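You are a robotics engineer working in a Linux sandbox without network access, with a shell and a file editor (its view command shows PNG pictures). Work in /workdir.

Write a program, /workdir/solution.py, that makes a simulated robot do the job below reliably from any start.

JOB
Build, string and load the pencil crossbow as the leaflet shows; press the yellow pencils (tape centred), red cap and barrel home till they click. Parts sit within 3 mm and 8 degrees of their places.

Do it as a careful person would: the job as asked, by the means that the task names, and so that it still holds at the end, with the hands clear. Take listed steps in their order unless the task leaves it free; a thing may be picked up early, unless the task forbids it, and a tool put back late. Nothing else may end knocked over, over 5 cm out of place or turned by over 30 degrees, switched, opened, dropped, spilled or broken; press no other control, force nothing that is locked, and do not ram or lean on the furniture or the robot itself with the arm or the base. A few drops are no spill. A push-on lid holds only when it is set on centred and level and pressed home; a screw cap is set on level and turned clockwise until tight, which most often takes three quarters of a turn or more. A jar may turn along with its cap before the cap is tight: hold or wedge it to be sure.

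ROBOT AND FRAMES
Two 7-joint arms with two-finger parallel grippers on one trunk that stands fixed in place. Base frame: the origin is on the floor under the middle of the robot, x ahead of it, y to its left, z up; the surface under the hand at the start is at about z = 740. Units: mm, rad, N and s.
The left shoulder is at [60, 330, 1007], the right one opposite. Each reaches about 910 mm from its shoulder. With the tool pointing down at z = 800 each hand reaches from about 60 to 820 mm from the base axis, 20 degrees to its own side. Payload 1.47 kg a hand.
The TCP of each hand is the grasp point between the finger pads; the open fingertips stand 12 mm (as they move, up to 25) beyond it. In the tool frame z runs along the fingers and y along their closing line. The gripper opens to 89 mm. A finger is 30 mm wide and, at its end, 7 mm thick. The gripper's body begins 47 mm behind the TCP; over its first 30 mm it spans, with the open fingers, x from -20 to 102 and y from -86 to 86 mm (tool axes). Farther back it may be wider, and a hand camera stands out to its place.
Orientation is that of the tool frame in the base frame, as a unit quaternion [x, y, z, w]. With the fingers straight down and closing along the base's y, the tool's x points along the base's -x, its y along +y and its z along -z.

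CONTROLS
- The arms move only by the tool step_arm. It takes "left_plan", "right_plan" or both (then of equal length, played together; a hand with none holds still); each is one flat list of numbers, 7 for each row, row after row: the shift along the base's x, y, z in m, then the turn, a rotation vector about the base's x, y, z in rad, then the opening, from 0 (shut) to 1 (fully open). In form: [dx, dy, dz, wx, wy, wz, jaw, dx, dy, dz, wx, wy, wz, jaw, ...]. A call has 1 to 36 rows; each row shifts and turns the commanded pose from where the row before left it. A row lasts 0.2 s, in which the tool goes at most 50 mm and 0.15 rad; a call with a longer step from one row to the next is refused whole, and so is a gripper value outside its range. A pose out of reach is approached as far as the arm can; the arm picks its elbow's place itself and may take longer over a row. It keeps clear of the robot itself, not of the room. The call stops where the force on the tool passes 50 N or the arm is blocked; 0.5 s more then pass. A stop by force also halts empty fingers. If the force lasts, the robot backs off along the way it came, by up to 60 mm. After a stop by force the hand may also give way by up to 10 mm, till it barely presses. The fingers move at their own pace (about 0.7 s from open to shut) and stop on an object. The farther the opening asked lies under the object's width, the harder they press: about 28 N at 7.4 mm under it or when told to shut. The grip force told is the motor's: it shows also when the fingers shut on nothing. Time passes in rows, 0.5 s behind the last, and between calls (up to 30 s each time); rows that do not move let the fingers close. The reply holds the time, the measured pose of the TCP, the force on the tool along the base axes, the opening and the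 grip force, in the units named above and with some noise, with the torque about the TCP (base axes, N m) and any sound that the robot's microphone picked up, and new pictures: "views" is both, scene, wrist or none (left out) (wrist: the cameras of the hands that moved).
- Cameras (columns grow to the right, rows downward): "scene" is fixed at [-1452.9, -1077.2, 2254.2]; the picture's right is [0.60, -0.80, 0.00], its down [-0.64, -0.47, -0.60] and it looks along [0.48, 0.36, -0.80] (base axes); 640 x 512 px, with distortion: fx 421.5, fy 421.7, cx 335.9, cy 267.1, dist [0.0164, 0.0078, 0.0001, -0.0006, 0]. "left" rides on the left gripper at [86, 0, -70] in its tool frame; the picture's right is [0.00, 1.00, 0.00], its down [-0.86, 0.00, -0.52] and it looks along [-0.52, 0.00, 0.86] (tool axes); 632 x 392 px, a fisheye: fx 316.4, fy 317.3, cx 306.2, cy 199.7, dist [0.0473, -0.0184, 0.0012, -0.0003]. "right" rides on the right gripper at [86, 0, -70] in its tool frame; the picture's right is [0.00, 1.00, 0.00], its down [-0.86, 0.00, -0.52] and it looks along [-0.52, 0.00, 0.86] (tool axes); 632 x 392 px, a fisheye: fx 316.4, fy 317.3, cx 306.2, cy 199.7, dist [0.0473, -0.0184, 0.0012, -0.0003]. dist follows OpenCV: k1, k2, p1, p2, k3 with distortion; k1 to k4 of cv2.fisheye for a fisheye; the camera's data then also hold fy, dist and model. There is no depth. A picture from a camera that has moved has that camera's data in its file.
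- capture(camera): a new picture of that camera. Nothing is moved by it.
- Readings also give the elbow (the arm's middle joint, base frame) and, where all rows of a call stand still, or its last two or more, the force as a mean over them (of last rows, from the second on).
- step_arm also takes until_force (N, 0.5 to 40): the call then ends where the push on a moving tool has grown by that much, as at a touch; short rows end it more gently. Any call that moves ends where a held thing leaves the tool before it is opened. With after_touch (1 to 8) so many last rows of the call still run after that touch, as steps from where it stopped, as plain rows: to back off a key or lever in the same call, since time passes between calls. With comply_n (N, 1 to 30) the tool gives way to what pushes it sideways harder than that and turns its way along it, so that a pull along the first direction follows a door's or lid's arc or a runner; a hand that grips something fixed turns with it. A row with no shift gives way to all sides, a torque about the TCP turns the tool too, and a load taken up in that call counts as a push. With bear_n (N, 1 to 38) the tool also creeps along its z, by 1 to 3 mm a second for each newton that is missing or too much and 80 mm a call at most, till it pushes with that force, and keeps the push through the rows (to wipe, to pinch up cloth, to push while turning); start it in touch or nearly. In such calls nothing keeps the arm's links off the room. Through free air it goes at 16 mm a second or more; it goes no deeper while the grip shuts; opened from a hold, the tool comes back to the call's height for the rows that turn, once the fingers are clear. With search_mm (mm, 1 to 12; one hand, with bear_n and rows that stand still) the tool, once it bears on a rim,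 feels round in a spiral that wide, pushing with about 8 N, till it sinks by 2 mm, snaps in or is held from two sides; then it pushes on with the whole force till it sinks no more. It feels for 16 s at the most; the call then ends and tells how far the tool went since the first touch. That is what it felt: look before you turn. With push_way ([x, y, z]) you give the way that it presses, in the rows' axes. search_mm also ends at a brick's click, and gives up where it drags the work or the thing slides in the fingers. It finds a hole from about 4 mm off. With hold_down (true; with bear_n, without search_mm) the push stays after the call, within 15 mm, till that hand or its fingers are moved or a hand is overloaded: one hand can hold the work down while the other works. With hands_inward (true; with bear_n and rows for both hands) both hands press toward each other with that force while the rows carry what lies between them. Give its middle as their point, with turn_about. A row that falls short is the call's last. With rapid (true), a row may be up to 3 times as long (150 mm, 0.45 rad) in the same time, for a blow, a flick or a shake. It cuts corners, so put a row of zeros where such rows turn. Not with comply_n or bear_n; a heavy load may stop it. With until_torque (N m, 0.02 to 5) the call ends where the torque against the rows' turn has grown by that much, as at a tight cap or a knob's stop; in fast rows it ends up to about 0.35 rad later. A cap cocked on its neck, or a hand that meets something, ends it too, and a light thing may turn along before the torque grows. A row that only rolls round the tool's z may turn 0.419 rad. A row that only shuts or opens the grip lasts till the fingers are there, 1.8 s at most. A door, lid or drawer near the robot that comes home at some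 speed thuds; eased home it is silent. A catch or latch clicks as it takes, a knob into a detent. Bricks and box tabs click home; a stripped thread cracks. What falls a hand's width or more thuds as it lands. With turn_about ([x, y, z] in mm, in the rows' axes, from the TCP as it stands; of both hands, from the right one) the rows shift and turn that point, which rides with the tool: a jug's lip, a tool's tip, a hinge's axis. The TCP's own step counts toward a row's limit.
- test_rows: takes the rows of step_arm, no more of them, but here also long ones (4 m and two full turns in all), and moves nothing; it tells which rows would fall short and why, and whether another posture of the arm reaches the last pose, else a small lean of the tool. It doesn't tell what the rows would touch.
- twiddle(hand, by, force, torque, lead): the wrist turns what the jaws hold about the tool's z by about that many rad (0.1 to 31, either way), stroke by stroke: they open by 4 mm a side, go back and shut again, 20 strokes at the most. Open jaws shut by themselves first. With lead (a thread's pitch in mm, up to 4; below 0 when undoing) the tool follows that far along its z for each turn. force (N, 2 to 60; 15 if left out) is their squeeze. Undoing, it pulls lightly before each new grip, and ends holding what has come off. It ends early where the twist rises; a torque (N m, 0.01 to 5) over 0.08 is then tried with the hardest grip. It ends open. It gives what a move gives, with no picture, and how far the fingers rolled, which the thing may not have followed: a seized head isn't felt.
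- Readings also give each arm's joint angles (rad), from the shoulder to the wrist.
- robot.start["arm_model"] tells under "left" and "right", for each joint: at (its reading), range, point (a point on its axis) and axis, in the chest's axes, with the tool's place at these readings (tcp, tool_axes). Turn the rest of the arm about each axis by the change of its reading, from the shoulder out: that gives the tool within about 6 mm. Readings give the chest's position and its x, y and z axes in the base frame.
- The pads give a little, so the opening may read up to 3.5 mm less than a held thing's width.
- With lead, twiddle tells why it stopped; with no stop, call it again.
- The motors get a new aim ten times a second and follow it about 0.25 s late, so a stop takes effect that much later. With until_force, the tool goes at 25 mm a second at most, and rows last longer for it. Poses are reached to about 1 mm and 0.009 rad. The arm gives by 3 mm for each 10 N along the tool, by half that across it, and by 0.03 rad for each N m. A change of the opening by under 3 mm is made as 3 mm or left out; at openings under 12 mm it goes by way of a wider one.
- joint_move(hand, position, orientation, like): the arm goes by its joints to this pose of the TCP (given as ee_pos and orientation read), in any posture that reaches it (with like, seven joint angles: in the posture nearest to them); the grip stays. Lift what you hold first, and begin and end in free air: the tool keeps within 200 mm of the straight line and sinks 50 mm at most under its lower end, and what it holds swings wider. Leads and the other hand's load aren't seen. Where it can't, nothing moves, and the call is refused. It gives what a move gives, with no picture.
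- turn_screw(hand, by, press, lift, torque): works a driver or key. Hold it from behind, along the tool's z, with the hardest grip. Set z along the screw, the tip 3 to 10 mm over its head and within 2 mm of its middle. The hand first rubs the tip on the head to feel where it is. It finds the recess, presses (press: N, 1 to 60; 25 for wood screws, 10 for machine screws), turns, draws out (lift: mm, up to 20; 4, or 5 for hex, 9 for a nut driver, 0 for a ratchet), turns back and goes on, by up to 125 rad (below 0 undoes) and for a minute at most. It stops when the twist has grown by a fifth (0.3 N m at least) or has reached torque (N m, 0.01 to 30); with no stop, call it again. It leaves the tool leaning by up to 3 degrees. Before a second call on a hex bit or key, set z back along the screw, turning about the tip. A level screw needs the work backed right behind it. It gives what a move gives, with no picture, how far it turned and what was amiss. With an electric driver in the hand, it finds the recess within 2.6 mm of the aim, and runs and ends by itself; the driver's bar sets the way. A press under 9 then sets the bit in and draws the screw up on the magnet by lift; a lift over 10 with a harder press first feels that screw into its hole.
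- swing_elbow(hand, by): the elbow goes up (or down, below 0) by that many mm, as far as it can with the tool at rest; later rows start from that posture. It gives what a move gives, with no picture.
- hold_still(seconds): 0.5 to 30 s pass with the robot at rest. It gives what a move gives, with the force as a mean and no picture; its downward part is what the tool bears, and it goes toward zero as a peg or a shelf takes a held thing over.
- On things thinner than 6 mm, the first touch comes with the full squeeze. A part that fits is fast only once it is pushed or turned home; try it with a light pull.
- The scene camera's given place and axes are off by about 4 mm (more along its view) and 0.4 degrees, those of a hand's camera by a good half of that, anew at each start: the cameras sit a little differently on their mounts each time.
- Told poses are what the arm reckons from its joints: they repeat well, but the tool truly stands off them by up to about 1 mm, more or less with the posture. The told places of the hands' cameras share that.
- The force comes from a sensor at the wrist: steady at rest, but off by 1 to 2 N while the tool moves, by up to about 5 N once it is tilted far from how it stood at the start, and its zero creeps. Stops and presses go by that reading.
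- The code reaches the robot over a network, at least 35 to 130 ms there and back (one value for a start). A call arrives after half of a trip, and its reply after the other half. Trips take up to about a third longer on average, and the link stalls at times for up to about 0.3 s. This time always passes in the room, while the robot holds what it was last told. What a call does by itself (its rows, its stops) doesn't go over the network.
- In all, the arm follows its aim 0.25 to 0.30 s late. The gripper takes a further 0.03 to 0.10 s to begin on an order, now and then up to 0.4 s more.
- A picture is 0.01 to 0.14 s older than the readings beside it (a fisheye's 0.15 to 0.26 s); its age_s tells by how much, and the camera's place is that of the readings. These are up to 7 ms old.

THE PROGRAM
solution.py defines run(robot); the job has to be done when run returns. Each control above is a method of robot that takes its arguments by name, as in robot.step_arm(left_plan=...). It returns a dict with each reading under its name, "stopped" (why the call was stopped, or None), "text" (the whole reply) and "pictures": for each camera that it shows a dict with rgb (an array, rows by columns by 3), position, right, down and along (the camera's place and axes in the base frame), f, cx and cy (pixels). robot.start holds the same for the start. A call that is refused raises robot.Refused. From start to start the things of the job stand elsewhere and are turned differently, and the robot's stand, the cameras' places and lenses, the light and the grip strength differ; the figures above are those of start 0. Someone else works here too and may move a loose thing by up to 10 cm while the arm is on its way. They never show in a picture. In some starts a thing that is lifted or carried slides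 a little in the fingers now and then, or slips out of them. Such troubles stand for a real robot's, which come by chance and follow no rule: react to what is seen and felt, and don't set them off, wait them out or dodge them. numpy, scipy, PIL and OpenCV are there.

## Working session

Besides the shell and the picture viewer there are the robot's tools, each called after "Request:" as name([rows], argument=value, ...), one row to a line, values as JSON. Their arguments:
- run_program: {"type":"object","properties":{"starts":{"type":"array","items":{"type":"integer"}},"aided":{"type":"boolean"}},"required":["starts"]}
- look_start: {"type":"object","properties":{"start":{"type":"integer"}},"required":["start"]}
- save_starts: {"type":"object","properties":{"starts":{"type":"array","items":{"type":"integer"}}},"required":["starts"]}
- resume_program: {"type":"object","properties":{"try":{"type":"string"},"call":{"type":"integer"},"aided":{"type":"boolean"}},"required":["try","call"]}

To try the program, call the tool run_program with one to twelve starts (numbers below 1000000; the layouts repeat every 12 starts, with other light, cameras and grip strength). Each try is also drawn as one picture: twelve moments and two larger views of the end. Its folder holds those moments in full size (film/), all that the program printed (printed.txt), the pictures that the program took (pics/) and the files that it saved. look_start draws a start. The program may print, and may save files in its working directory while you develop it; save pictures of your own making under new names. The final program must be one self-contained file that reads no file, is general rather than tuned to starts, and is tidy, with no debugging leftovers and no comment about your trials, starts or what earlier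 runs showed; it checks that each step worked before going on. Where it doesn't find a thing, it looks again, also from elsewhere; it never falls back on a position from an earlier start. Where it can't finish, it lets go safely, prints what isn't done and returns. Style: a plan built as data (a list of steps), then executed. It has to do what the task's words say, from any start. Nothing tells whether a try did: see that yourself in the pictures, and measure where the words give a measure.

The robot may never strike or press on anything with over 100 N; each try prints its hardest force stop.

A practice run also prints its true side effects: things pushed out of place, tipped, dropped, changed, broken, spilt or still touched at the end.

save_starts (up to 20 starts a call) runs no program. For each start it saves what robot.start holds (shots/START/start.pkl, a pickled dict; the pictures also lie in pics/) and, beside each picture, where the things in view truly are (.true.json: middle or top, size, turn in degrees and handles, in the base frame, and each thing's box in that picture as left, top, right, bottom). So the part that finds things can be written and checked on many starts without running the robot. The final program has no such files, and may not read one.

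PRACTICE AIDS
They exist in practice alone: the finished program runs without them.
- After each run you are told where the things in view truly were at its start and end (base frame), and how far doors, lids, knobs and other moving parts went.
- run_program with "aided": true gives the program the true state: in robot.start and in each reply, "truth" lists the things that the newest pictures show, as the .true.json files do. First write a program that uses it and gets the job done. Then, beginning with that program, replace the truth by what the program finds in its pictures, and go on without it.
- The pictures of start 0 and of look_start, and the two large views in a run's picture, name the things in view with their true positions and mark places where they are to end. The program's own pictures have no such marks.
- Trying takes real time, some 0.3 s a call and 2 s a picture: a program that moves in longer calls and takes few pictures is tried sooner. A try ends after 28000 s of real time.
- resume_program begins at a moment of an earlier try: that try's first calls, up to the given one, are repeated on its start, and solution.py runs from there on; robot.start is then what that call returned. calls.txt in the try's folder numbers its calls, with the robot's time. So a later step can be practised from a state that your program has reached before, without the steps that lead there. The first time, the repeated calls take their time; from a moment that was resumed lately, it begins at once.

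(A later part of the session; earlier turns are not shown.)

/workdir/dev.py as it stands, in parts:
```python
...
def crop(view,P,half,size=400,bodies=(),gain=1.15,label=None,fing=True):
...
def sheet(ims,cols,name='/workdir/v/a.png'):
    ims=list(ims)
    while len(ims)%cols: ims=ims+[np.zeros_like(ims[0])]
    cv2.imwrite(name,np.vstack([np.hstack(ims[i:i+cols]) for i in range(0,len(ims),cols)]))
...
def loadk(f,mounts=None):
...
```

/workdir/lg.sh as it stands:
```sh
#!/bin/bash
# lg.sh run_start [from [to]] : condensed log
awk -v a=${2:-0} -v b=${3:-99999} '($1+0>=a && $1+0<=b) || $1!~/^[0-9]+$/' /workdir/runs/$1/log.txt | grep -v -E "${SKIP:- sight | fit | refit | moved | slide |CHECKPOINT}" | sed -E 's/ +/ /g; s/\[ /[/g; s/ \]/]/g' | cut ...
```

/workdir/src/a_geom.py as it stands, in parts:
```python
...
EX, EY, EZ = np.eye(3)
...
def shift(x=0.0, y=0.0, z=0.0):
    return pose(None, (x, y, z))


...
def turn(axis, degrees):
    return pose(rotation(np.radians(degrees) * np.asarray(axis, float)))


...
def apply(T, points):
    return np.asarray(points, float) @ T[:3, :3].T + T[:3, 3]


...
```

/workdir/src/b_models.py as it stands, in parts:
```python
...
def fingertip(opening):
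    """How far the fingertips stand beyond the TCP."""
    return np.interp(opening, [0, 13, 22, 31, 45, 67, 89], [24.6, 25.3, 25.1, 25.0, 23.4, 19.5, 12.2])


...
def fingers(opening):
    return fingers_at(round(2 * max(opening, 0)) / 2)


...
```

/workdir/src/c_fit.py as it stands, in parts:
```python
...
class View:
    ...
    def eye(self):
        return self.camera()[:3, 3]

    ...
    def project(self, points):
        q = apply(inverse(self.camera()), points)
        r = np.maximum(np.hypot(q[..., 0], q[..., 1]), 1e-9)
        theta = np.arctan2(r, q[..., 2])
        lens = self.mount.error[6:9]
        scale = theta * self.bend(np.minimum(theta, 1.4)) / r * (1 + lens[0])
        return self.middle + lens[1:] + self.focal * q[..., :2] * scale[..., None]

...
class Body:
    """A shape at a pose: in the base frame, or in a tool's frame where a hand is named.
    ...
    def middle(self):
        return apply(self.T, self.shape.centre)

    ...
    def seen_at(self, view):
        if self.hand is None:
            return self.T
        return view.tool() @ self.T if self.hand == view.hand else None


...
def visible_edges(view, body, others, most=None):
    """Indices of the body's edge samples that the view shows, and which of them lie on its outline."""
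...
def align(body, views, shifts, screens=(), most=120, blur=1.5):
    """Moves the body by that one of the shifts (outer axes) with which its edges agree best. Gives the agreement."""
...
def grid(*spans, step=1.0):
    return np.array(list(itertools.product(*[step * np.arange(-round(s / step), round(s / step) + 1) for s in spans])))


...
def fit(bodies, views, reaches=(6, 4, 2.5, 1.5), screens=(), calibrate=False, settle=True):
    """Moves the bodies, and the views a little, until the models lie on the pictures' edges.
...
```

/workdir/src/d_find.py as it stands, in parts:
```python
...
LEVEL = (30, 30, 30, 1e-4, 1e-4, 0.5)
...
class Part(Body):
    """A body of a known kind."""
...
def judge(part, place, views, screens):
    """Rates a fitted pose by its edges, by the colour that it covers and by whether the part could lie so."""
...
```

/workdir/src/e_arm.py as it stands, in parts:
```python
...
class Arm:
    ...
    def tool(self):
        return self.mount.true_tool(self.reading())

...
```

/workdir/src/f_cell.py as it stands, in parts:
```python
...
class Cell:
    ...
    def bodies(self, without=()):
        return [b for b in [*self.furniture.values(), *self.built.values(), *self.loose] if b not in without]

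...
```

```bash
cd /workdir; ./lg.sh 020_start0 124 880
```

```text
 130 studied yellow [383.03 496.91 765.19] tilt 0.1 yaw 1.6 0.69 ERR [0.03 -0.09 0.19] true yaw -88.0 tilt 0
 130 choose yellow final 1568 1 1 left cost 0.16 w 8 open 19 drop 0.0 tip [-72. 0. -5.] lean 0>0 yaw -178>176 seatcost 0.0
 134 last look [0.82 0.04 -0. -0.01 0.01 -0.01] 0.71 0.69
 141 picked [-0.06 -0.63 -0.26 0.35 -0.22 0.27] opening 8.0 width 8 force [-0.2 0.1 0.1]
 146 in hand [-0.15 0.14 0.01 -0.01 0.02 -0.] 0.6 slid [7.52 0.03 -2.37 -0.01 4.03 -0.07] 0.61 view [0. -0. 0.29] ERR [-0.36 -0.74 -0.36] true yaw -94.0 tilt 1
 152 lowered [-0.3 -0.52 1.25 -0.25 0.35 -0.37] touch
 161 verify first yellow pencil [-0.95 -0.2 0.27 0. 0.07 -0.05] [0.73, 0.73] ERR [-0.85 -0.44 -0.13] true yaw -94.0 tilt 0
 161 STEP press first yellow pencil 0 183.0
 172 # 198.3 {'heard': 'snap'}
 172 pressed 12 [0.62 -0.5 -0.25 -0.08 -0.08 -0.51] [-0.1 1.1 1.8] 1
 180 verify first yellow pencil [-0.04 0.21 0.31 -0. -0.03 -0.05] [0.82, 0.82] ERR [0.61 -0.09 -0.09] true yaw -94.0 tilt 0
 180 STEP lay second yellow pencil 0 204.3
 187 studied yellow [382.54 536.96 765.15] tilt 0.1 yaw 1.5 0.66 ERR [0.54 -0.04 0.15] true yaw -88.0 tilt 0
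 187 choose yellow final 1568 357 207 left cost 2.37 w 8 open 19 drop 8.0 tip [-72. 0. -3.] lean 0>0 yaw -178>176 seatcost 0.0
 191 last look [0.13 0. 0. -0. -0.01 0.09] 0.73 0.66
 198 picked [-0.48 0.29 0.1 0.24 -0.21 0.05] opening 8.0 width 8 force [0.1 -0.1 0.3]
 203 in hand [0.13 0.09 -0.01 -0. -0.02 -0.01] 0.56 slid [9.49 0.1 3.06 -0.01 -4.29 0.] 0.54 view [0. -0. 0.1] ERR [0.14 0.04 0.25] true yaw -94.0 tilt 1
 209 lowered [0.17 -0.17 0.24 0. -0.37 -0.19] None
 218 verify second yellow pencil [-1. 0.35 0.21 0. -0.01 0.] [0.67, 0.67] ERR [-0.19 -0.4 -0.19] true yaw -94.0 tilt 0
 218 STEP press second yellow pencil 0 247.7
 229 pressed 19 [0.16 0.02 -0.05 -0.08 0.09 -0.13] [0.3 -0.3 0.3] 0
 230 pressed 26 [-0.04 0.03 -0.05 -0.16 0.01 -0.22] [-1.7 0. 3.5] 0
 231 # 271.2 {'heard': 'snap'}
 231 pressed 33 [0.58 -2.62 -0.35 -0.33 0.01 -0.13] [-0.9 0.3 3.9] 1
 239 verify second yellow pencil [-0.06 0.04 0.52 0. 0. 0.06] [0.77, 0.77] ERR [-0.11 -0.61 0.11] true yaw -94.0 tilt 0
 239 STEP lay first green pencil 0 277.5
 246 studied green [385.86 416.6 765.13] tilt 0.0 yaw 1.7 0.87 ERR [0.86 -0.4 0.13] true yaw 2.0 tilt 0
 246 choose green final 1120 1 1 left cost 0.15 w 8 open 19 drop 0.0 tip [15. 0. -5.] lean 0>0 yaw -178>86 seatcost 0.0
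 250 last look [-0.23 0.5 -0. -0. 0.01 0.06] 0.7 0.87
 257 picked [0.33 0.31 -0.39 -0.23 0.04 -0.39] opening 8.0 width 8 force [0.3 0. 0.2]
 262 in hand [-0.04 0.12 0.01 -0. 0.02 0.02] 0.68 slid [-0.08 0.12 -0.11 -0. 0.12 0.01] 0.67 view [-0. -0. 0.04] ERR [0.09 -0.55 0.95] true yaw -94.0 tilt 0
 268 lowered [-0.11 -0.27 0.78 -0.32 -0.16 0.13] touch
 277 verify first green pencil [-0.3 -0.26 0.27 0. 0.1 0.14] [0.88, 0.88] ERR [0.18 -0.13 0.07] true yaw -94.0 tilt 0
 277 STEP lay second green pencil 0 318.6
 284 studied green [384.2 456.61 765.1] tilt 0.1 yaw 1.6 0.84 ERR [0.2 -0.39 0.1] true yaw 2.0 tilt 0
 284 choose green final 1120 298 148 left cost 2.33 w 8 open 19 drop 8.0 tip [15. 0. -3.] lean 0>0 yaw -178>86 seatcost 0.0
 288 last look [0.31 0.35 0. 0. 0.01 0.08] 0.65 0.84
 295 picked [0.42 0.47 -0.24 0.23 0.09 0.02] opening 8.0 width 8 force [0.3 0. -0.2]
 300 in hand [-0.15 0.11 0.01 -0. 0. 0.01] 0.6 slid [-0.17 0.13 0.25 0. 0.18 -0.01] 0.62 view [0. -0. 0.16] ERR [-0.33 -0.04 0.2] true yaw -94.0 tilt 0
 306 lowered [-0.67 0.98 -1.19 -0.41 0.07 0.4] None
 315 verify second green pencil [-0.56 0.51 0.38 0. 0.09 0.13] [0.87, 0.87] ERR [0.57 -0.43 0.18] true yaw -94.0 tilt 0
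 315 STEP lay cap 0 361.4
 328 studied cap [550.45 -160.36 753.92] tilt 19.6 yaw 111.1 0.8 ERR [-0.55 -0.36 -0.08] true yaw 111.0 tilt 20
 328 choose cap final 1192 236 6 right cost 3.38 w 34.2 open 41.2 drop 0.0 tip [0. 0. 3.6] lean 20>0 yaw 111>-94 seatcost 0.0
 334 last look [0.53 -0.34 0.12 0.01 -0. -0.12] 0.83 0.8
 337 picked [-0.25 0.28 -0.27 -0.29 0.25 -0.32] opening 34.6 width 34.2 force [-0.2 0.3 0.5]
 342 in hand [0.27 -0.1 -0.06 0.03 0.05 -0.13] 0.77 slid [0.46 -0.12 -0.25 0.03 0.02 -0.13] 0.77 view [0. 0. 0.15] ERR [-0.22 0.04 0.17] true yaw -94.0 tilt 0
 348 lowered [-0.55 0.05 1.14 -0.13 -0.12 0.12] touch
 357 verify cap [-0.2 -0.53 1.33 0.19 -0.24 0.04] [0.76, 0.76] ERR [-0.18 -0.72 0.6] true yaw -94.0 tilt 0
 357 STEP press cap 0 410.1
 369 # 430.2 {'heard': 'snap'}
 369 pressed 27 [-0.62 0.6 1.39 -0.46 -0.21 0.11] [0. 0.1 2.] 1
 377 verify cap [0.19 -0.43 -0.02 0.29 -0.08 0.11] [0.79, 0.79] ERR [0.31 -0.2 0.2] true yaw -94.0 tilt 0
 377 STEP thread_on right band 0 436.5
 388 studied band [529.52 201.13 746.4] tilt 180.0 yaw -122.2 0.72 ERR [-0.48 -0.87 0.4] true yaw -32.0 tilt 0
 388 choose band final 1142 68 17 right cost 1.75 w 21.8 open 32.8 drop 0.0 tip [-3.3 0. -2.09] lean 8>7 yaw -122>-4 seatcost 0.0
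 392 last look [-0.09 0.12 -0. -0.02 0. 0.04] 0.79 0.72
 399 picked [-0.14 -0.58 0.18 0.41 -0.2 0.11] opening 20.9 width 21.8 force [-0.6 0.1 0.2]
 403 hold 1.8 [-150. 68. 29.6] [469.12 288.59 793.37 -0.19 0.18 0. -135.]
 410 held [0.33 -0.07 -0.37 -0.19 0.4 -0.29] [-6.5 0. 14.7]
 411 in hand [0.42 0.01 0.01 0.01 -0.01 -0.01] 0.63 slid [3.79 0.01 -5.23 0.01 1.36 -0.01] 0.64 view [0. -0. 0.05] ERR [0.07 -0.19 -0.69] true yaw 86.0 tilt 2
 411 guides 0.12 [-0.03 -0.03] [0.61, 0.59]
 416 touch [-0.13 0.06 -0.54 -0.26 -0.17 -0.2] True
 460 verify right band [-0.36 0.34 -0.02 -0.14 0.46 0.32] [0.85, 0.85] ERR [-0.17 -0.06 0.57] true yaw 86.0 tilt 0
 460 STEP thread_on left band 0 541.0
 471 studied band [405.01 -88.08 756.37] tilt 180.0 yaw -179.8 0.79 ERR [0.01 -0.08 1.37] true yaw -90.0 tilt 0
 471 choose band final 2040 60 12 right cost 0.96 w 21.8 open 32.8 drop 0.0 tip [-3. 0. -5.5] lean 0>0 yaw -180>176 seatcost 0.0
 475 last look [-0.53 -0.24 -0. 0.02 -0.02 -0.02] 0.54 0.79
 482 picked [-0.9 -0.1 -0.03 0.11 0.23 -0.24] opening 20.9 width 21.8 force [-0.3 0. -0.1]
 486 hold 3.2 [-150. 68. 33.27] [467.66 296.14 794.59 -0.52 0.08 0. -90.]
 492 held [-0.08 0.87 -0.56 0.09 0.1 0.06] [-5.9 -0.7 15.1]
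 493 in hand [-0.16 0.03 -0.05 -0. -0.03 -0.] 0.37 slid [-0.41 -0.01 -0.44 -0. -29.26 0.] 0.72 view [-0. 0. 0.09] ERR [0.64 -0.26 0.57] true yaw -94.0 tilt 0
 493 guides 0.05 [-0.1 -0.04] [0.55, 0.58]
 493 FAILURE the left band has slid too far in the fingers thread_on>mount>enter
 493 STEP thread_on left band 1 581.3
 506 lowered [-1.72 0.14 -1.86 0. -0.11 -0.] touch
 518 studied band [428.84 -58.43 756.17] tilt 180.0 yaw 176.5 0.69 ERR [-0.16 -0.43 1.17] true yaw -94.0 tilt 0
 518 choose band final 2038 70 12 right cost 1.01 w 21.8 open 32.8 drop 0.0 tip [-3. 0. -5.5] lean 0>0 yaw -3>-4 seatcost 0.0
 524 last look [0.39 0.01 0. -0.04 -0.01 -0.04] 0.73 0.69
 531 picked [0.42 0.04 0.07 0.45 -0.13 0.05] opening 20.9 width 21.8 force [-0.4 0.4 -0.3]
 535 hold 3.2 [-150. 68. 33.26] [466.72 296.62 794.58 -0.52 0.07 0. -90.]
 541 held [0.16 0.62 -0.57 -0.09 0.28 0.1] [-6.1 -0.9 15.3]
 542 in hand [-0.21 -0.07 -0.03 0. -0.05 -0.] 0.63 slid [-3.34 0.03 -3.91 -0. -4.23 0.] 0.69 view [0. 0. 0.33] ERR [-0.42 -0.39 0.17] true yaw -94.0 tilt 0
 542 guides 0.03 [-0.03 -0.05] [0.78, 0.86]
 547 touch [0.18 -0.29 1.17 -0.11 0.05 -0.05] True
 590 verify left band [-0.18 0.03 0.2 -0.2 -0.7 -0.14] [0.79, 0.79] ERR [0.68 -0.65 0.8] true yaw -94.0 tilt 0
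 590 STEP thread_on peg 0 703.9
 605 studied peg [333.78 -55.84 763.61] tilt 0.0 yaw 115.6 0.6 ERR [-0.22 -0.84 0.61] true yaw 116.0 tilt 0
 605 choose peg final 1098 10 1 left cost 1.10 w 21.7 open 32.7 drop 0.0 tip [0. 0. -5.5] lean 0>0 yaw 116>-94 seatcost 0.0
 609 last look [0.07 -0.11 0. 0.03 0.12 0.03] 0.57 0.6
 613 picked [-0.07 0.09 -0.16 0. -0. -0.21] opening 21.7 width 21.7 force [0.1 -0.3 0.3]
 617 hold 1.3 [58. -68. 26.] [316.04 85.8 790.59 -0. -0. 0. -0.]
 624 held [-0.09 0.36 -0.21 -0.11 0. -0.34] [-4.1 -6. 14.6]
 625 in hand [-0.27 -0.11 -0.05 0.01 0.02 0.] 0.58 slid [0.67 -0.09 -0.84 0.01 0.37 -0.] 0.6 view [0. 0. 0.15] ERR [0.4 0.55 0.12] true yaw -94.0 tilt 0
 625 guides 0.01 [0.02 -0.02] [0.48, 0.56]
 630 touch [0.77 -0.43 0.57 0.09 0.1 -0.02] True
 670 verify peg [0.46 0.32 -0.31 -0.23 0.95 0.32] [0.74, 0.74] ERR [0.31 -0.39 -0.04] true yaw -94.0 tilt 0
 670 STEP lay barrel 0 820.2
 678 studied barrel [446.82 377.48 765.75] tilt 0.2 yaw -178.3 0.85 ERR [0.82 -0.52 0.75] true yaw 2.0 tilt 14
 678 choose barrel final 478 82 28 left cost 1.83 w 8 open 19 drop 6.0 tip [0. 0. -3.] lean 0>0 yaw -178>86 seatcost 0.0
 682 last look [-0.18 0.15 0. -0. 0.01 0.02] 0.85 0.85
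 689 picked [0.13 -0.2 0.43 0.35 -0.24 0.52] opening 8.4 width 8 force [-0.2 -0.1 0.]
 694 in hand [0.39 -0.08 -0.02 -0. 0.04 0.] 0.56 slid [-0.68 0.04 3.68 -0.01 26.95 -0.04] 0.61 view [0. 0. -0.14] ERR [-0.7 0.01 0.95] true yaw -93.0 tilt 21
 700 lowered [0.11 0.26 0.44 -0.33 0.02 -0.02] touch
 709 verify barrel [-0.21 0.85 0.47 0. 0.68 0.28] [0.79, 0.83] ERR [0.31 -1.24 1.06] true yaw -93.0 tilt 6
 709 STEP press barrel 0 861.8
 720 # 879.0 {'heard': 'snap'}
 720 pressed 23 [0.33 0.01 0.15 0. 0.23 0.11] [-1.3 -0.3 3.1] 1
 728 verify barrel [-0.42 0.17 0.23 -0. -0.14 0.78] [0.67, 0.67] ERR [-0.57 -0.89 0.83] true yaw -94.0 tilt 17
 728 STEP thread_on right tip 0 885.5
 742 studied tip [332.59 23.61 752.45] tilt 89.9 yaw 163.1 0.77 ERR [-0.41 -0.39 1.45] true yaw 16.0 tilt 90
 742 choose tip final 253 253 55 None
 742 choose tip final 1112 17 4 right cost 2.25 w 23 open 34 drop 0.0 tip [0. 0. -4.] lean 0>0 yaw -169>-4 seatcost 0.0
 746 last look [-0.37 -0.17 0. -0.03 -0.1 0.01] 0.76 0.77
 753 picked [0.13 0.02 0.2 0.03 -0.34 -0.28] opening 23.2 width 23 force [-0.4 0.6 -0.2]
 765 stood (array([6.35, -12.55, 14.81]), 0, np.float64(0.74), 'ERR [-0.1 -0.67 0.82] true yaw 10.0 tilt 0')
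 767 hold 1.5 [-150. 68. 29.65] [470.87 288.32 793.42 -0.17 0.2 0. -135.]
 774 held [0.56 0.48 -0.39 -0.04 0.27 0.05] [-6.7 -0.4 14.6]
 775 in hand [0.46 -0.12 -0.03 0. 0.01 0.] 0.72 slid [0.93 -0.12 -0.6 0.01 0.47 -0.] 0.74 view [0. 0. -0.15] ERR [-0.34 -0.13 0.14] true yaw -95.0 tilt 0
 775 guides 0.03 [-0.01 -0.04] [0.57, 0.62]
 780 touch [-0.3 0.14 1.83 -0.23 -0.11 0.07] True
 821 verify right tip [-0. 0.42 -0.22 0.25 -0.57 -0.24] [0.81, 0.81] ERR [0.22 -0.32 -0.4] true yaw -94.0 tilt 0
 821 STEP thread_on left tip 0 1020.8
 836 studied tip [344.41 210.79 780.43] tilt 0.0 yaw 100.0 0.8 ERR [0.41 -0.21 0.43] true yaw 10.0 tilt 0
 836 choose tip final 740 24 2 right cost 1.59 w 23 open 34 drop 0.0 tip [0. 0. -5.5] lean 0>0 yaw -80>-4 seatcost 0.0
 845 last look [-0.39 0.69 -0. 0. 0.07 -0.02] 0.7 0.8
 852 picked [-0.14 0.11 0.49 0.1 -0.24 -0.01] opening 23.2 width 23 force [-0.4 0.8 -0.2]
 856 hold 1.6 [-150. -68. 26.] [330.2 293.29 790.61 0. 0. -0. 180.]
 863 held [0.57 0.16 -0.14 0.23 0. -0.11] [-6.1 0.7 14.8]
 864 FAILURE the jig is not where it was thread_on>mount>enter>sight_load
 864 STEP thread_on left tip 1 1079.0
 877 lowered [0.37 -0.07 0.27 -0.01 0.23 -0.11] touch
```

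```bash
cd /workdir; SKIP=" sight | fit |CHECKPOINT| moved " ./lg.sh 020_start0 856 1175 | awk '/slide/{c++; if(c%3)next}1' | cut -c1-150
```

```text
 856 hold 1.6 [-150. -68. 26.] [330.2 293.29 790.61 0. 0. -0. 180.]
 863 held [0.57 0.16 -0.14 0.23 0. -0.11] [-6.1 0.7 14.8]
 864 refit jig 0.19 262
 864 FAILURE the jig is not where it was thread_on>mount>enter>sight_load
 864 STEP thread_on left tip 1 1079.0
 877 lowered [0.37 -0.07 0.27 -0.01 0.23 -0.11] touch
 915 refit jig 0.61 2093
 915 refit rack 0.77 2974
 915 refit tray 0.78 1054
 928 refit jig 0.78 767
 928 studied tip [334.07 212.94 780.73] tilt 0.0 yaw 85.9 0.64 ERR [0.07 -0.06 0.73] true yaw 86.0 tilt 0
 928 choose tip final 638 6 1 right cost 1.66 w 23 open 34 drop 0.0 tip [0. 0. -5.5] lean 0>0 yaw -94>-1 seatcost 0.0
 937 last look [0.07 0.45 0. -0.01 0.03 -0.03] 0.48 0.64
 940 picked [0.79 -0.55 -1.2 0.16 -0.17 0.] opening 23.6 width 23 force [-1.9 0.8 1.8]
 944 hold 1.5 [-150. -68. 26.] [331.74 286.92 790.61 -0. 0. 0. -180.]
 951 held [0.33 -0.11 -0.04 -0.11 0. 0.] [-5.8 0.8 14.7]
 952 refit jig 0.76 273
 952 in hand [0.52 0. -0.1 0. -0. -0.] 0.32 slid [1.26 0.05 -0.75 0. -5.36 0.01] 0.39 view [0. 0. 0.27] ERR [2.13 -1.18 -0.57] true yaw 178.0 tilt 3
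 952 guides 0.08 [-0.13 -0.03] [0.67, 0.76]
 957 touch [-0.11 -0.03 0.34 -0.34 0.22 0.05] True
 967 slide [-21.57 0.54 -0.54 0.01 0.34 -0.18] F [-0.81 0.28 -0.]
 968 jammed 0 0
 976 slide [-21.61 -0.77 0.96 0.24 -0. -0.18] F [-0.2 -0.1 -0.]
 979 slide [-21.55 -0.17 1.86 0.23 0.34 -0.3] F [-3.39 -0.38 -0.6]
 981 jammed 0 0.7
 988 slide [-22.71 0.72 -0.74 0.01 -0.12 0.05] F [0. 0. 0.]
 991 slide [-21.5 1.04 -0.34 0.01 0.11 -0.07] F [-0.81 0.28 -0.4]
 994 slide [-21.43 1.21 0.06 -0.11 0.45 -0.18] F [-5.99 -0.54 -0.5]
 994 jammed 0 -0.7
1003 slide [-21.46 1.2 -0.34 -0.11 -0.01 0.16] F [-0.89 -0.52 -0.]
1006 slide [-21.49 1.4 0.86 -0.11 0.34 0.05] F [-3.3 -0.08 -0.8]
1007 jammed 0.8 0
1015 slide [-21.51 -0.3 -0.24 -0.11 0.22 0.05] F [-0.3 -0.01 -0.1]
1018 slide [-21.4 0.06 0.76 -0.23 0.45 -0.07] F [-3.5 -0.18 -0.8]
1020 jammed -0.8 0
1027 slide [-23.04 -0.19 0.96 0.01 -0.23 0.05] F [0. 0. 0.]
1030 slide [-21.63 0.14 1.86 0.01 -0.01 0.05] F [-0.6 -0.21 0.2]
1033 slide [-21.53 1.2 2.36 -0.11 0.45 -0.07] F [-6.19 -0.64 -0.8]
1033 jammed 0 1.4
1042 slide [-21.75 0.8 -0.34 -0.11 -0.01 0.05] F [-0.4 -0.21 -0.5]
1045 slide [-21.34 1.71 -0.44 -0.11 0.45 -0.18] F [-5.79 -0.53 -1.4]
1045 jammed 0 -1.4
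1054 slide [-21.58 1.96 0.76 -0.22 -0.01 0.16] F [-0.8 -0.22 0.1]
1057 slide [-21.67 2.87 1.16 -0.45 0.45 0.05] F [-5.36 -1.92 -1.5]
1057 jammed 1.5 0
1066 slide [-21.63 -1.84 0.16 -0.22 0.11 0.05] F [-0.8 -0.12 -0.2]
1069 slide [-21.47 -1.22 1.36 -0.45 0.45 0.05] F [-5.56 -1.73 -1.6]
1069 jammed -1.5 0
1071 FAILURE the left tip does not go on thread_on>mount>enter
1071 STEP thread_on left tip 2 1342.6
1084 lowered [-0.15 -1.03 1.27 0.23 0. 0.12] touch
1101 refit jig 0.79 892
1101 studied tip [334.49 198.87 781.88] tilt 7.2 yaw -95.8 0.76 ERR [0.49 -0.13 -0.12] true yaw 174.0 tilt 7
1101 choose tip final 949 23 1 right cost 1.80 w 23 open 34 drop 0.0 tip [0. 0. -4.] lean 7>0 yaw -96>179 seatcost 0.0
1110 last look [0.46 -0.31 0.03 0.02 -0.06 -0.02] 0.72 0.76
1115 picked [0.55 0.59 -0.3 -0. -0. 0.13] opening 22.8 width 23 force [1.6 1.1 1.1]
1119 hold 1.4 [-150. -68. 26.] [331.76 286.93 790.61 -0. -0. 0. -45.]
1120 # 1412.1 {'heard': 'pop, pop'}
1126 held [-0.22 0.22 -0.43 0.11 -0.04 0.13] [-5.5 0.7 14.9]
1127 refit jig 0.61 419
1127 in hand [1.06 -0.07 0.04 -0.01 -0. 0.01] 0.63 slid [1.21 -0.08 0.13 -0.01 -0.77 0.] 0.63 view [-0.01 0. -0.02] ERR [0.76 -0.65 -0.16] true yaw 89
1127 guides -0.03 [-0. -0.04] [0.34, 0.28]
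1132 touch [-0.29 0.66 -3.31 0.22 0.11 -0.21] True
1142 slide [-20.49 0.63 0.56 0.22 0.11 -0.33] F [-0.21 0.6 -0.2]
1145 slide [-17.56 -0.41 0.26 0.22 0.11 -0.33] F [0.1 -0.1 -0.5]
1148 slide [-13.58 0.18 0.16 0.22 0.11 -0.33] F [0. 0. -0.2]
1151 slide [-6.88 0.23 0.26 0.22 0.11 -0.33] F [-0.4 -0.01 -0.1]
1154 slide [-0.67 0.06 -0.24 0.22 0.11 -0.33] F [-0.7 -0.02 -0.]
1170 refit jig 0.63 1168
1170 verify left tip [-8.35 -2.32 2.24 -0.08 2.12 1.08] [0.16, 0.27] ERR [40.37 35.03 19.06] true yaw -74.0 tilt 98
1170 FAILURE the left tip is not in its place thread_on>verify
1170 STEP thread_on left tip 3 1478.9
```

```bash
cd /workdir; cat >> dev.py <<'EOF'
def K(run,n):
    f=glob.glob(f'/workdir/runs/{run}/k_{n:04d}_*.pkl')[0]; v=loadk(f); v.bodies=[Part(k,T) for k,T in v.raw['bodies']]; v.load=v.raw['load'] and Part(*v.raw['load'],hand=v.hand); return v
def full(v,bodies=(),scale=1):
    im=np.clip(255*(np.ascontiguousarray(v.rgb[:,:,::-1])/255.)**0.8*1.15,0,255).astype(np.uint8); im=cv2.resize(im,None,fx=scale,fy=scale,interpolation=cv2.INTER_CUBIC)
    others=list(bodies)+[Body(fingers(v.opening),np.eye(4),hand=v.hand)]
    for k,b in enumerate(bodies):
        idx,_=visible_edges(v,b,others)
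        for p in (v.project(apply(b.seen_at(v),b.shape.points[idx]))+.5)*scale-.5: cv2.circle(im,(int(p[0]*4),int(p[1]*4)),2,[(255,255,0),(255,0,255),(0,255,255),(0,255,0)][k%4],-1,cv2.LINE_AA,2)
    return im
def held(v,half=30,size=330,over=True):
    return crop(v,apply(v.tool(),[0,0,fingertip(v.opening)-5]),half,size,[v.load] if over and v.load else [])
EOF
python - <<'EOF'
from dev import *
a,b,c=K('020_start0',493),K('020_start0',542),K('020_start0',864)
top=np.hstack([held(a,22,316,False),held(a,22,316),held(b,22,316,False),held(b,22,316)])
cv2.imwrite('v/a.png',np.vstack([top,np.hstack([full(c),full(c,c.bodies[:1]+[c.load])])]))
EOF
```

```text
(no output)
```

View /workdir/v/a.png

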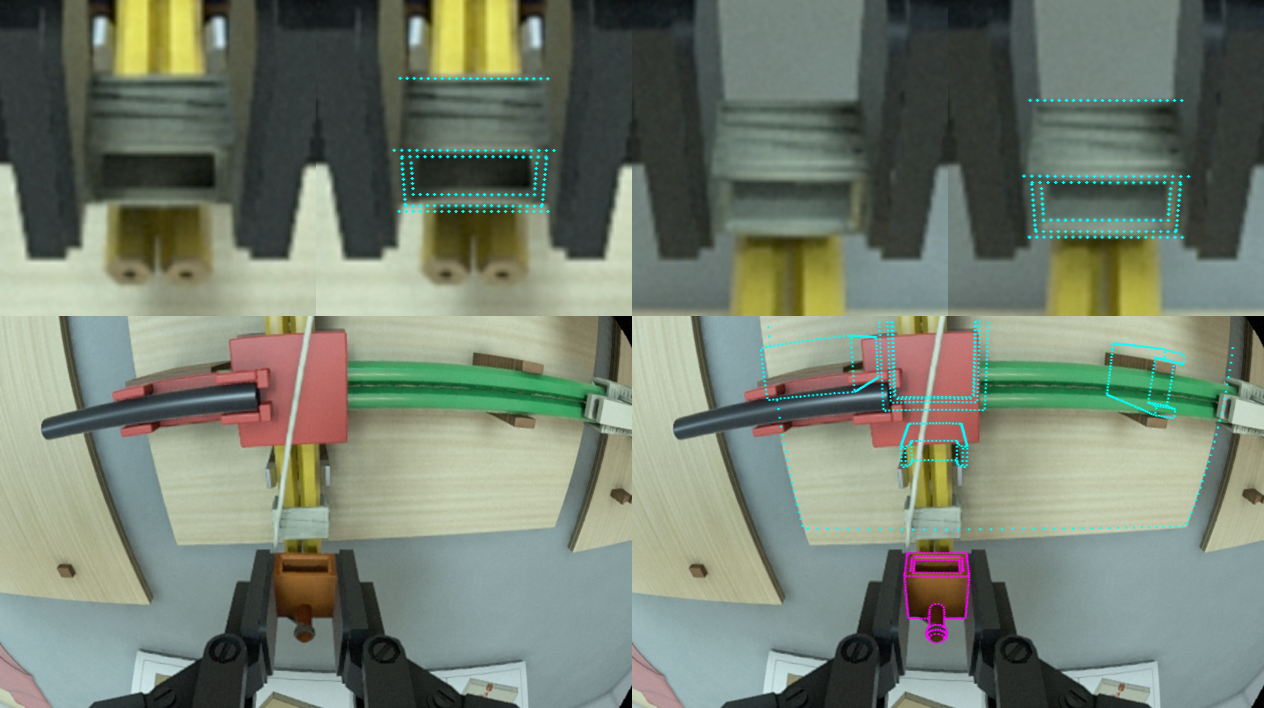

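```bash
cd /workdir; ./lg.sh 020_start3 124 150; ./lg.sh 020_start3 488 500;  ./lg.sh 020_start3 660 705; echo; ./lg.sh 020_start6 124 250;  ./lg.sh 020_start6 585 592; ./lg.sh 020_start6 640 715; ./lg.sh 020_start6 830 965
```

```text
 133 studied yellow [492.31 461.01 765.03] tilt 0.2 yaw 2.0 0.7 ERR [0.31 0.01 0.03] true yaw -88.0 tilt 0
 133 choose yellow final 1436 1 1 left cost 0.16 w 8 open 19 drop 0.0 tip [-72. 0. -5.] lean 0>0 yaw -178>-165 seatcost 0.0
 137 last look [3.78 0.49 0.01 -0.03 0.01 0.02] 0.71 0.7
 144 picked [0.06 0.47 0.58 -0.24 0.5 -0.11] opening 15.0 width 8 force [-0.7 0.6 0.3]
 146 FAILURE the fingers did not get hold of the yellow lay>fetch>pick
 146 STEP lay first yellow pencil 1 171.6
 492 studied band [610.49 -323.61 746.72] tilt 180.0 yaw -132.8 0.52 ERR [63.49 -16.61 0.72] true yaw 131.0 tilt 0
 492 choose band final 1253 60 11 right cost 1.52 w 21.8 open 32.8 drop 0.0 tip [-3.3 0. -2.09] lean 7>7 yaw -133>-165 seatcost 0.0
 498 last look [-3.26 3. 0. -0. -0. 0.] 0.02 0.52
 498 FAILURE the band is not where it was thread_on>mount>fetch>pick
 498 STEP thread_on left band 1 583.8
 664 verify peg [0.19 0.14 -0.21 -0.05 1.24 0.08] [0.69, 0.69] ERR [0.24 0.36 0.12] true yaw -75.0 tilt 0
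 664 STEP lay barrel 0 792.9
 670 studied barrel [555.91 341.63 765.77] tilt 0.3 yaw 1.8 0.91 ERR [-0.09 -0.37 0.77] true yaw 2.0 tilt 15
 670 choose barrel final 428 26 26 left cost 0.76 w 8 open 19 drop 0.0 tip [25. 0. -5.] lean 0>0 yaw -178>105 seatcost 0.0
 676 last look [0.15 0.39 -0. 0. 0.02 0.03] 0.77 0.91
 680 picked [0.13 -0.36 0.37 -0.01 0.02 0.13] opening 15.0 width 8 force [-0.2 0.2 0.]
 682 FAILURE the fingers did not get hold of the barrel lay>fetch>pick
 682 STEP lay barrel 1 813.0
 689 studied barrel [557.03 341.6 766.15] tilt 0.1 yaw -178.1 0.85 ERR [1.03 0.6 1.15] true yaw 2.0 tilt 18
 689 choose barrel final 428 27 27 left cost 0.99 w 8 open 19 drop 0.0 tip [24.35 0. -4.96] lean 8>8 yaw -178>105 seatcost 0.0
 693 last look [-0.53 0.28 -0. 0. -0.05 -0.06] 0.74 0.85
 700 picked [0.53 -0.01 -0.6 0.01 0.3 0.05] opening 15.0 width 8 force [1.5 0. -0.4]
 702 FAILURE the fingers did not get hold of the barrel lay>fetch>pick
 702 STEP lay barrel 2 834.1

 128 verify saddle [-0.32 -0. -0.02 -0. -0.19 0.13] [0.79, 0.79] ERR [0.56 0.36 -0.28] true yaw -91.0 tilt 0
 128 STEP lay first yellow pencil 0 155.9
 136 studied yellow [480.31 405.69 765.07] tilt 0.0 yaw 7.5 0.74 ERR [0.31 -0.31 0.07] true yaw -83.0 tilt 0
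 136 choose yellow final 1540 1 1 left cost 0.10 w 8 open 19 drop 0.0 tip [-72. 0. -5.] lean 0>0 yaw -173>179 seatcost 0.0
 140 last look [4.03 0.5 -0. -0.02 -0. 0.04] 0.69 0.74
 143 picked [-0.17 -0.05 -0.06 0.44 0.21 0.01] opening 7.9 width 8 force [-0.2 -0.3 0.1]
 148 in hand [0.16 0.2 -0.06 -0. -0.02 0.04] 0.62 slid [9.81 0.12 -4.24 -0. -3.63 0.01] 0.63 view [-0. -0. 0.13] ERR [3.72 -0.68 1.12] true yaw -91.0 tilt 1
 154 lowered [0.56 0.21 0.9 0.22 -0.13 -0.08] touch
 163 verify first yellow pencil [-3.62 -0.25 0.22 -0. 0.11 -0.01] [0.72, 0.74] ERR [-0.85 -0.03 -0.19] true yaw -91.0 tilt 0
 163 FAILURE the first yellow pencil is not in its place lay>verify
 163 STEP lay first yellow pencil 1 193.5
 169 studied yellow [477.06 43.03 797.62] tilt 0.0 yaw -0.9 0.72 ERR [-0.94 0.03 0.62] true yaw -91.0 tilt 0
 179 shoved [0.28 0.13 0.58 0.11 -0. -0.16] None [-0.2 -0.2 -0.1]
 188 verify first yellow pencil [-1.45 -0.1 0.21 -0. 0.1 0.01] [0.72, 0.73] ERR [-0.73 0.15 -0.19] true yaw -91.0 tilt 0
 188 STEP press first yellow pencil 0 220.1
 198 # 233.6 {'heard': 'snap'}
 199 pressed 12 [-0.22 0.67 -0.21 0.25 0.08 -0.09] [-1.1 -0.1 2.] 1
 207 verify first yellow pencil [0.12 0.05 0.26 0. 0.05 0.02] [0.76, 0.76] ERR [0.15 -1.58 -0.14] true yaw -91.0 tilt 0
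 207 STEP lay second yellow pencil 0 242.6
 214 studied yellow [475.13 446.06 764.93] tilt 0.1 yaw 7.4 0.72 ERR [0.13 0.06 -0.07] true yaw -83.0 tilt 0
 214 choose yellow final 1496 297 214 left cost 2.32 w 8 open 19 drop 8.0 tip [-72. 0. -3.] lean 0>0 yaw -173>179 seatcost 0.0
 218 last look [3.98 0.35 -0.01 -0.01 0. -0.02] 0.72 0.72
 225 picked [-0.54 -0.06 -0.66 0.1 0.03 -0.24] opening 7.9 width 8 force [0.1 -0.2 0.2]
 230 in hand [0.22 0.14 -0.04 -0. -0.03 0.03] 0.61 slid [10.76 0.13 -4.29 0. -4.45 0.] 0.59 view [0. -0. 0.56] ERR [4.39 -0.42 -0.08] true yaw -91.0 tilt 1
 236 lowered [0.18 0.34 -1.26 -0.24 0.32 0.14] None
 245 verify second yellow pencil [-2.24 -0.06 0.3 -0. 0.17 -0.07] [0.71, 0.71] ERR [1.75 -0.67 -0.11] true yaw -91.0 tilt 3
 245 FAILURE the second yellow pencil is not in its place lay>verify
 245 STEP lay second yellow pencil 1 286.0
 589 held [-0.09 -0.62 -0.37 0.07 0.23 0.05] [-5.1 -0.2 14.3]
 590 in hand [-0.14 -0.05 0.01 -0. 0.02 -0.01] 0.28 slid [-2.4 0.02 -0.75 -0.01 -0.93 -0.01] 0.67 view [-0. -0. 0.26] ERR [-0.09 -0.16 -0.44] true yaw 89.0 tilt 0
 590 guides 0.07 [-0.03 -0.03] [0.66, 0.79]
 590 FAILURE the left band has slid too far in the fingers thread_on>mount>enter
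 590 STEP thread_on left band 1 715.2
 644 touch [0.91 0.4 0.35 0.35 -0. 0.17] True
 688 verify left band [-4.08 -0.1 -0.01 -0.1 0.14 1.36] [0.46, 0.8] ERR [0.43 -0.37 0.59] true yaw 89.0 tilt 0
 688 FAILURE the left band is not in its place thread_on>verify
 688 STEP thread_on left band 2 846.0
 697 studied band [535.12 42.92 796.87] tilt 180.0 yaw 178.6 0.79 ERR [0.12 -0.08 0.87] true yaw 89.0 tilt 0
 697 choose band final 1037 3 3 right cost 0.40 w 21.8 open 32.8 drop 0.0 tip [-3. 0. -7.] lean 0>0 yaw 178>178 seatcost 0.0
 703 last look [0.87 -0.66 0. -0.05 0. 0.07] 0.7 0.79
 710 picked [-0.2 0.4 0.21 -0. -0.01 0.07] opening 20.9 width 21.8 force [-0.4 1.1 0.2]
 710 hold 1.8 [-150. -68. 29.75] [412.2 202.93 793.51 -0.21 -0.16 0. -45.]
 838 studied barrel [168.82 -116.28 745.84] tilt 1.4 yaw 89.3 0.55 ERR [-386.18 -411.28 -19.16] true yaw 7.0 tilt 17
 838 choose barrel final 832 51 8 left cost 0.68 w 8 open 19 drop 0.0 tip [25. 0. -3.] lean 1>0 yaw 89>-92 seatcost 0.0
 843 last look [-3.98 1.88 0.1 -0. -0.01 0.14] 0.35 0.55
 850 picked [0.1 -0.13 -2.05 -0.11 0.14 0.15] opening 0.0 width 8 force [0.4 -0.8 0.5]
 852 FAILURE the fingers did not get hold of the barrel lay>fetch>pick
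 852 STEP lay barrel 1 1059.2
 941 # right hand would fall short: row 2 (row 2: the arm would meet the robot's body; short by 84.0 mm and 0.0 rad; no clear posture reaches the last pose from here; it does with the tool t
 942 # right hand would fall short: row 3, 4 (row 3: the arm would meet the robot's body; short by 81.0 mm and 0.0 rad; no clear posture reaches the last pose from here; it does with the too
 943 # right hand would fall short: row 3, 4 (row 3: the arm would meet the robot's body; short by 82.0 mm and 0.0 rad; no clear posture reaches the last pose from here; it does with the too
 944 # right hand would fall short: row 3, 4 (row 3: the arm would meet the robot's body; short by 72.0 mm and 0.0 rad; no clear posture reaches the last pose from here; it does with the too
 945 # right hand would fall short: row 3, 4 (row 3: the arm would meet the robot's body; short by 60.0 mm and 0.0 rad; no clear posture reaches the last pose from here; it does with the too
 946 # right hand would fall short: row 4 (row 4: the arm would meet the robot's body; short by 96.0 mm and 0.0 rad; no clear posture reaches the last pose from here; it does with the tool t
 947 refused it found no way there; nothing moved
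 949 refused it found no way there; nothing moved
 951 refused it found no way there; nothing moved
 951 no direct way [249.94 -351.09 1029.19 -0. -0. 0. -116.24] [111.23 -264.45 939.43 -0. 0. 0. -116.14]
 955 # right hand would fall short: row 5 (row 5: the arm would meet the robot's body; short by 49.0 mm and 0.0 rad; no clear posture reaches the last pose from here; it does with the tool t
 956 # right hand would fall short: row 5 (row 5: the arm would meet the robot's body; short by 50.0 mm and 0.0 rad; no clear posture reaches the last pose from here; it does with the tool t
 957 # right hand would fall short: row 6 (row 6: the arm would meet the robot's body; short by 49.0 mm and 0.0 rad; no clear posture reaches the last pose from here; it does with the tool t
 958 # right hand would fall short: row 6 (row 6: the arm would meet the robot's body; short by 49.0 mm and 0.0 rad; no clear posture reaches the last pose from here; it does with the tool t
 959 # right hand would fall short: row 6 (row 6: the arm would meet the robot's body; short by 49.0 mm and 0.0 rad; no clear posture reaches the last pose from here; it does with the tool t
 960 refused it found no way there; nothing moved
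 961 refused it found no way there; nothing moved
 962 refused it found no way there; nothing moved
 962 FAILURE the right hand found no way to its aim lay>locate>study>inspect>travel
 962 STEP lay barrel 2 1189.8
```

```bash
cd /workdir; ls runs/020_start6/k_0[56]* runs/020_start0/k_09[0-3]* | xargs -n1 basename | tr '\n' ' '; ./lg.sh 020_start6 636 644; SKIP=xxx ./lg.sh 020_start6 70 90 | grep barrel; SKIP=xxx ./lg.sh 020_start0 928 928; python - <<'EOF'
from dev import *
import glob
a=K('020_start6',590); n=[int(f.split('k_')[-1][:4]) for f in sorted(glob.glob('runs/020_start6/k_06*sightload*'))][0]; b=K('020_start6',n)
ims=[held(a,22,316,False),held(a,22,316),held(b,22,316,False),held(b,22,316)]
ns=[int(f.split('k_')[-1][:4]) for f in sorted(glob.glob('runs/020_start0/k_09[12]*study*'))]
for n in ns: ims.append(crop(K('020_start0',n),[334,213,780],35,316))
ims.append(held(K('020_start0',864),35,316,False))
sheet(ims,4)
EOF
```

```text
k_0906_survey.pkl k_0909_survey.pkl k_0912_survey.pkl k_0915_survey.pkl k_0922_study.pkl k_0925_study.pkl k_0928_study.pkl k_0937_pick.pkl k_0508_verify.pkl k_0511_verify.pkl k_0520_study.pkl k_0523_study.pkl k_0526_study.pkl k_0531_survey.pkl k_0534_survey.pkl k_0538_survey.pkl k_0541_survey.pkl k_0548_survey.pkl k_0551_survey.pkl k_0554_survey.pkl k_0557_survey.pkl k_0561_study.pkl k_0564_study.pkl k_0567_study.pkl k_0571_pick.pkl k_0590_sightload.pkl k_0609_study.pkl k_0612_study.pkl k_0615_study.pkl k_0621_pick.pkl k_0639_sightload.pkl k_0685_verify.pkl k_0688_verify.pkl k_0691_study.pkl k_0694_study.pkl k_0697_study.pkl  638 held [-0.24 -0.2 -0.07 -0.05 -0.02 0.07] [-5.4 -0.2 14.6]
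 639 in hand [0.56 0.07 0.04 -0. 0.04 -0.] 0.38 slid [1.06 0.07 0.62 0. 1.03 -0.] 0.71 view [-0. -0. -0.04] ERR [0.62 -0.09 -0.4] true yaw 90.0 tilt 1
 639 guides 0.04 [-0.03 -0.02] [0.58, 0.55]
 644 touch [0.91 0.4 0.35 0.35 -0. 0.17] True
 78 sight barrel 0.58 [386.92 20.41 765.]
 78 fit barrel [394.19 16.52 750.15] tilt 1 [0.8 0.34 1.14]
 928 refit jig 0.78 767
 928 moved jig [-0.02 0.21 0. 0. 0. 0.56]
 928 sight tip 0.87 [331.92 212.85 759.]
 928 fit tip [327.7 213.44 767.1] tilt 131 [0.42 0.45 0.38]
 928 sight tip 0.86 [329.92 213.85 752.]
 928 sight tip 0.38 [335.92 183.85 815.]
 928 fit tip [333.88 213.1 780.15] tilt 0 [0.64 0.52 1.91]
 928 studied tip [334.07 212.94 780.73] tilt 0.0 yaw 85.9 0.64 ERR [0.07 -0.06 0.73] true yaw 86.0 tilt 0
 928 choose tip final 638 6 1 right cost 1.66 w 23 open 34 drop 0.0 tip [0. 0. -5.5] lean 0>0 yaw -94>-1 seatcost 0.0
```

View /workdir/v/a.png

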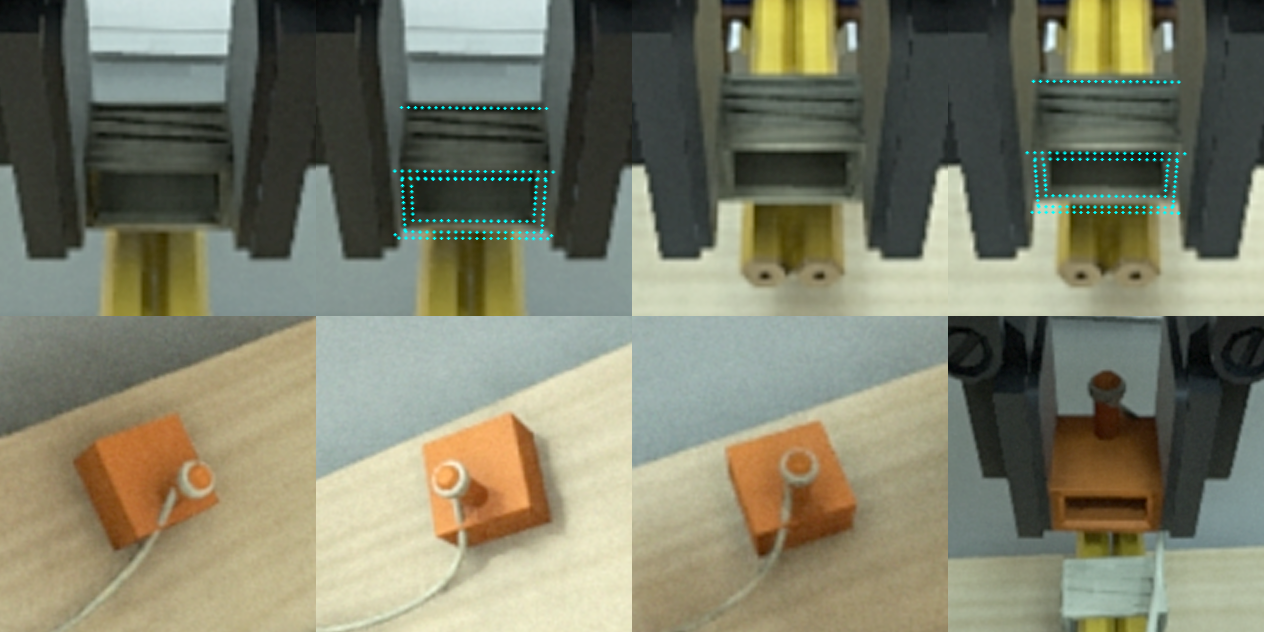

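```bash
cd /workdir; cat > q.py <<'EOF'
from dev import *
vs=[K('020_start0',n) for n in (922,925,928)]
B=[b for b in vs[-1].bodies if not(b.kind=='tip' and np.linalg.norm(b.middle()-[334,213,780])<20)]
print([(b.kind,b.middle().round()) for b in vs[-1].bodies if b.kind in('tip','jig')])
ims=[]
for yaw in (176,86,-4,-94):
    p=Part('tip',shift(334,213,772.8)@turn(EZ,yaw),LEVEL); align(p,vs,grid(3,3,3),B); fit([p],vs,(5,3,2,1.5),B,settle=False); judge(p,p.middle(),vs,B)
    print(yaw,p.middle(),p.score,p.agreement,p.merit)
    if yaw>0: ims+=[crop(v,[334,213,780],30,316,[p]) for v in vs]
sheet(ims,3)
EOF
python q.py
```

```text
[('jig', array([398., 181., 774.])), ('tip', array([317., 138., 804.])), ('tip', array([333., 213., 782.]))]
176 [334.12 212.93 780.83] 0.7651663983060623 0.5649339753136354 2.0683259379803163
86 [334.14 212.95 780.92] 0.6197369574115991 0.50244958406935 1.8493394254874493
-4 [334.13 212.93 780.91] 0.5560283232123697 0.42397940815935403 1.693057277255856
-94 [334.14 212.91 780.89] 0.5989882517951393 0.48311404506213107 1.8033204655927744
```

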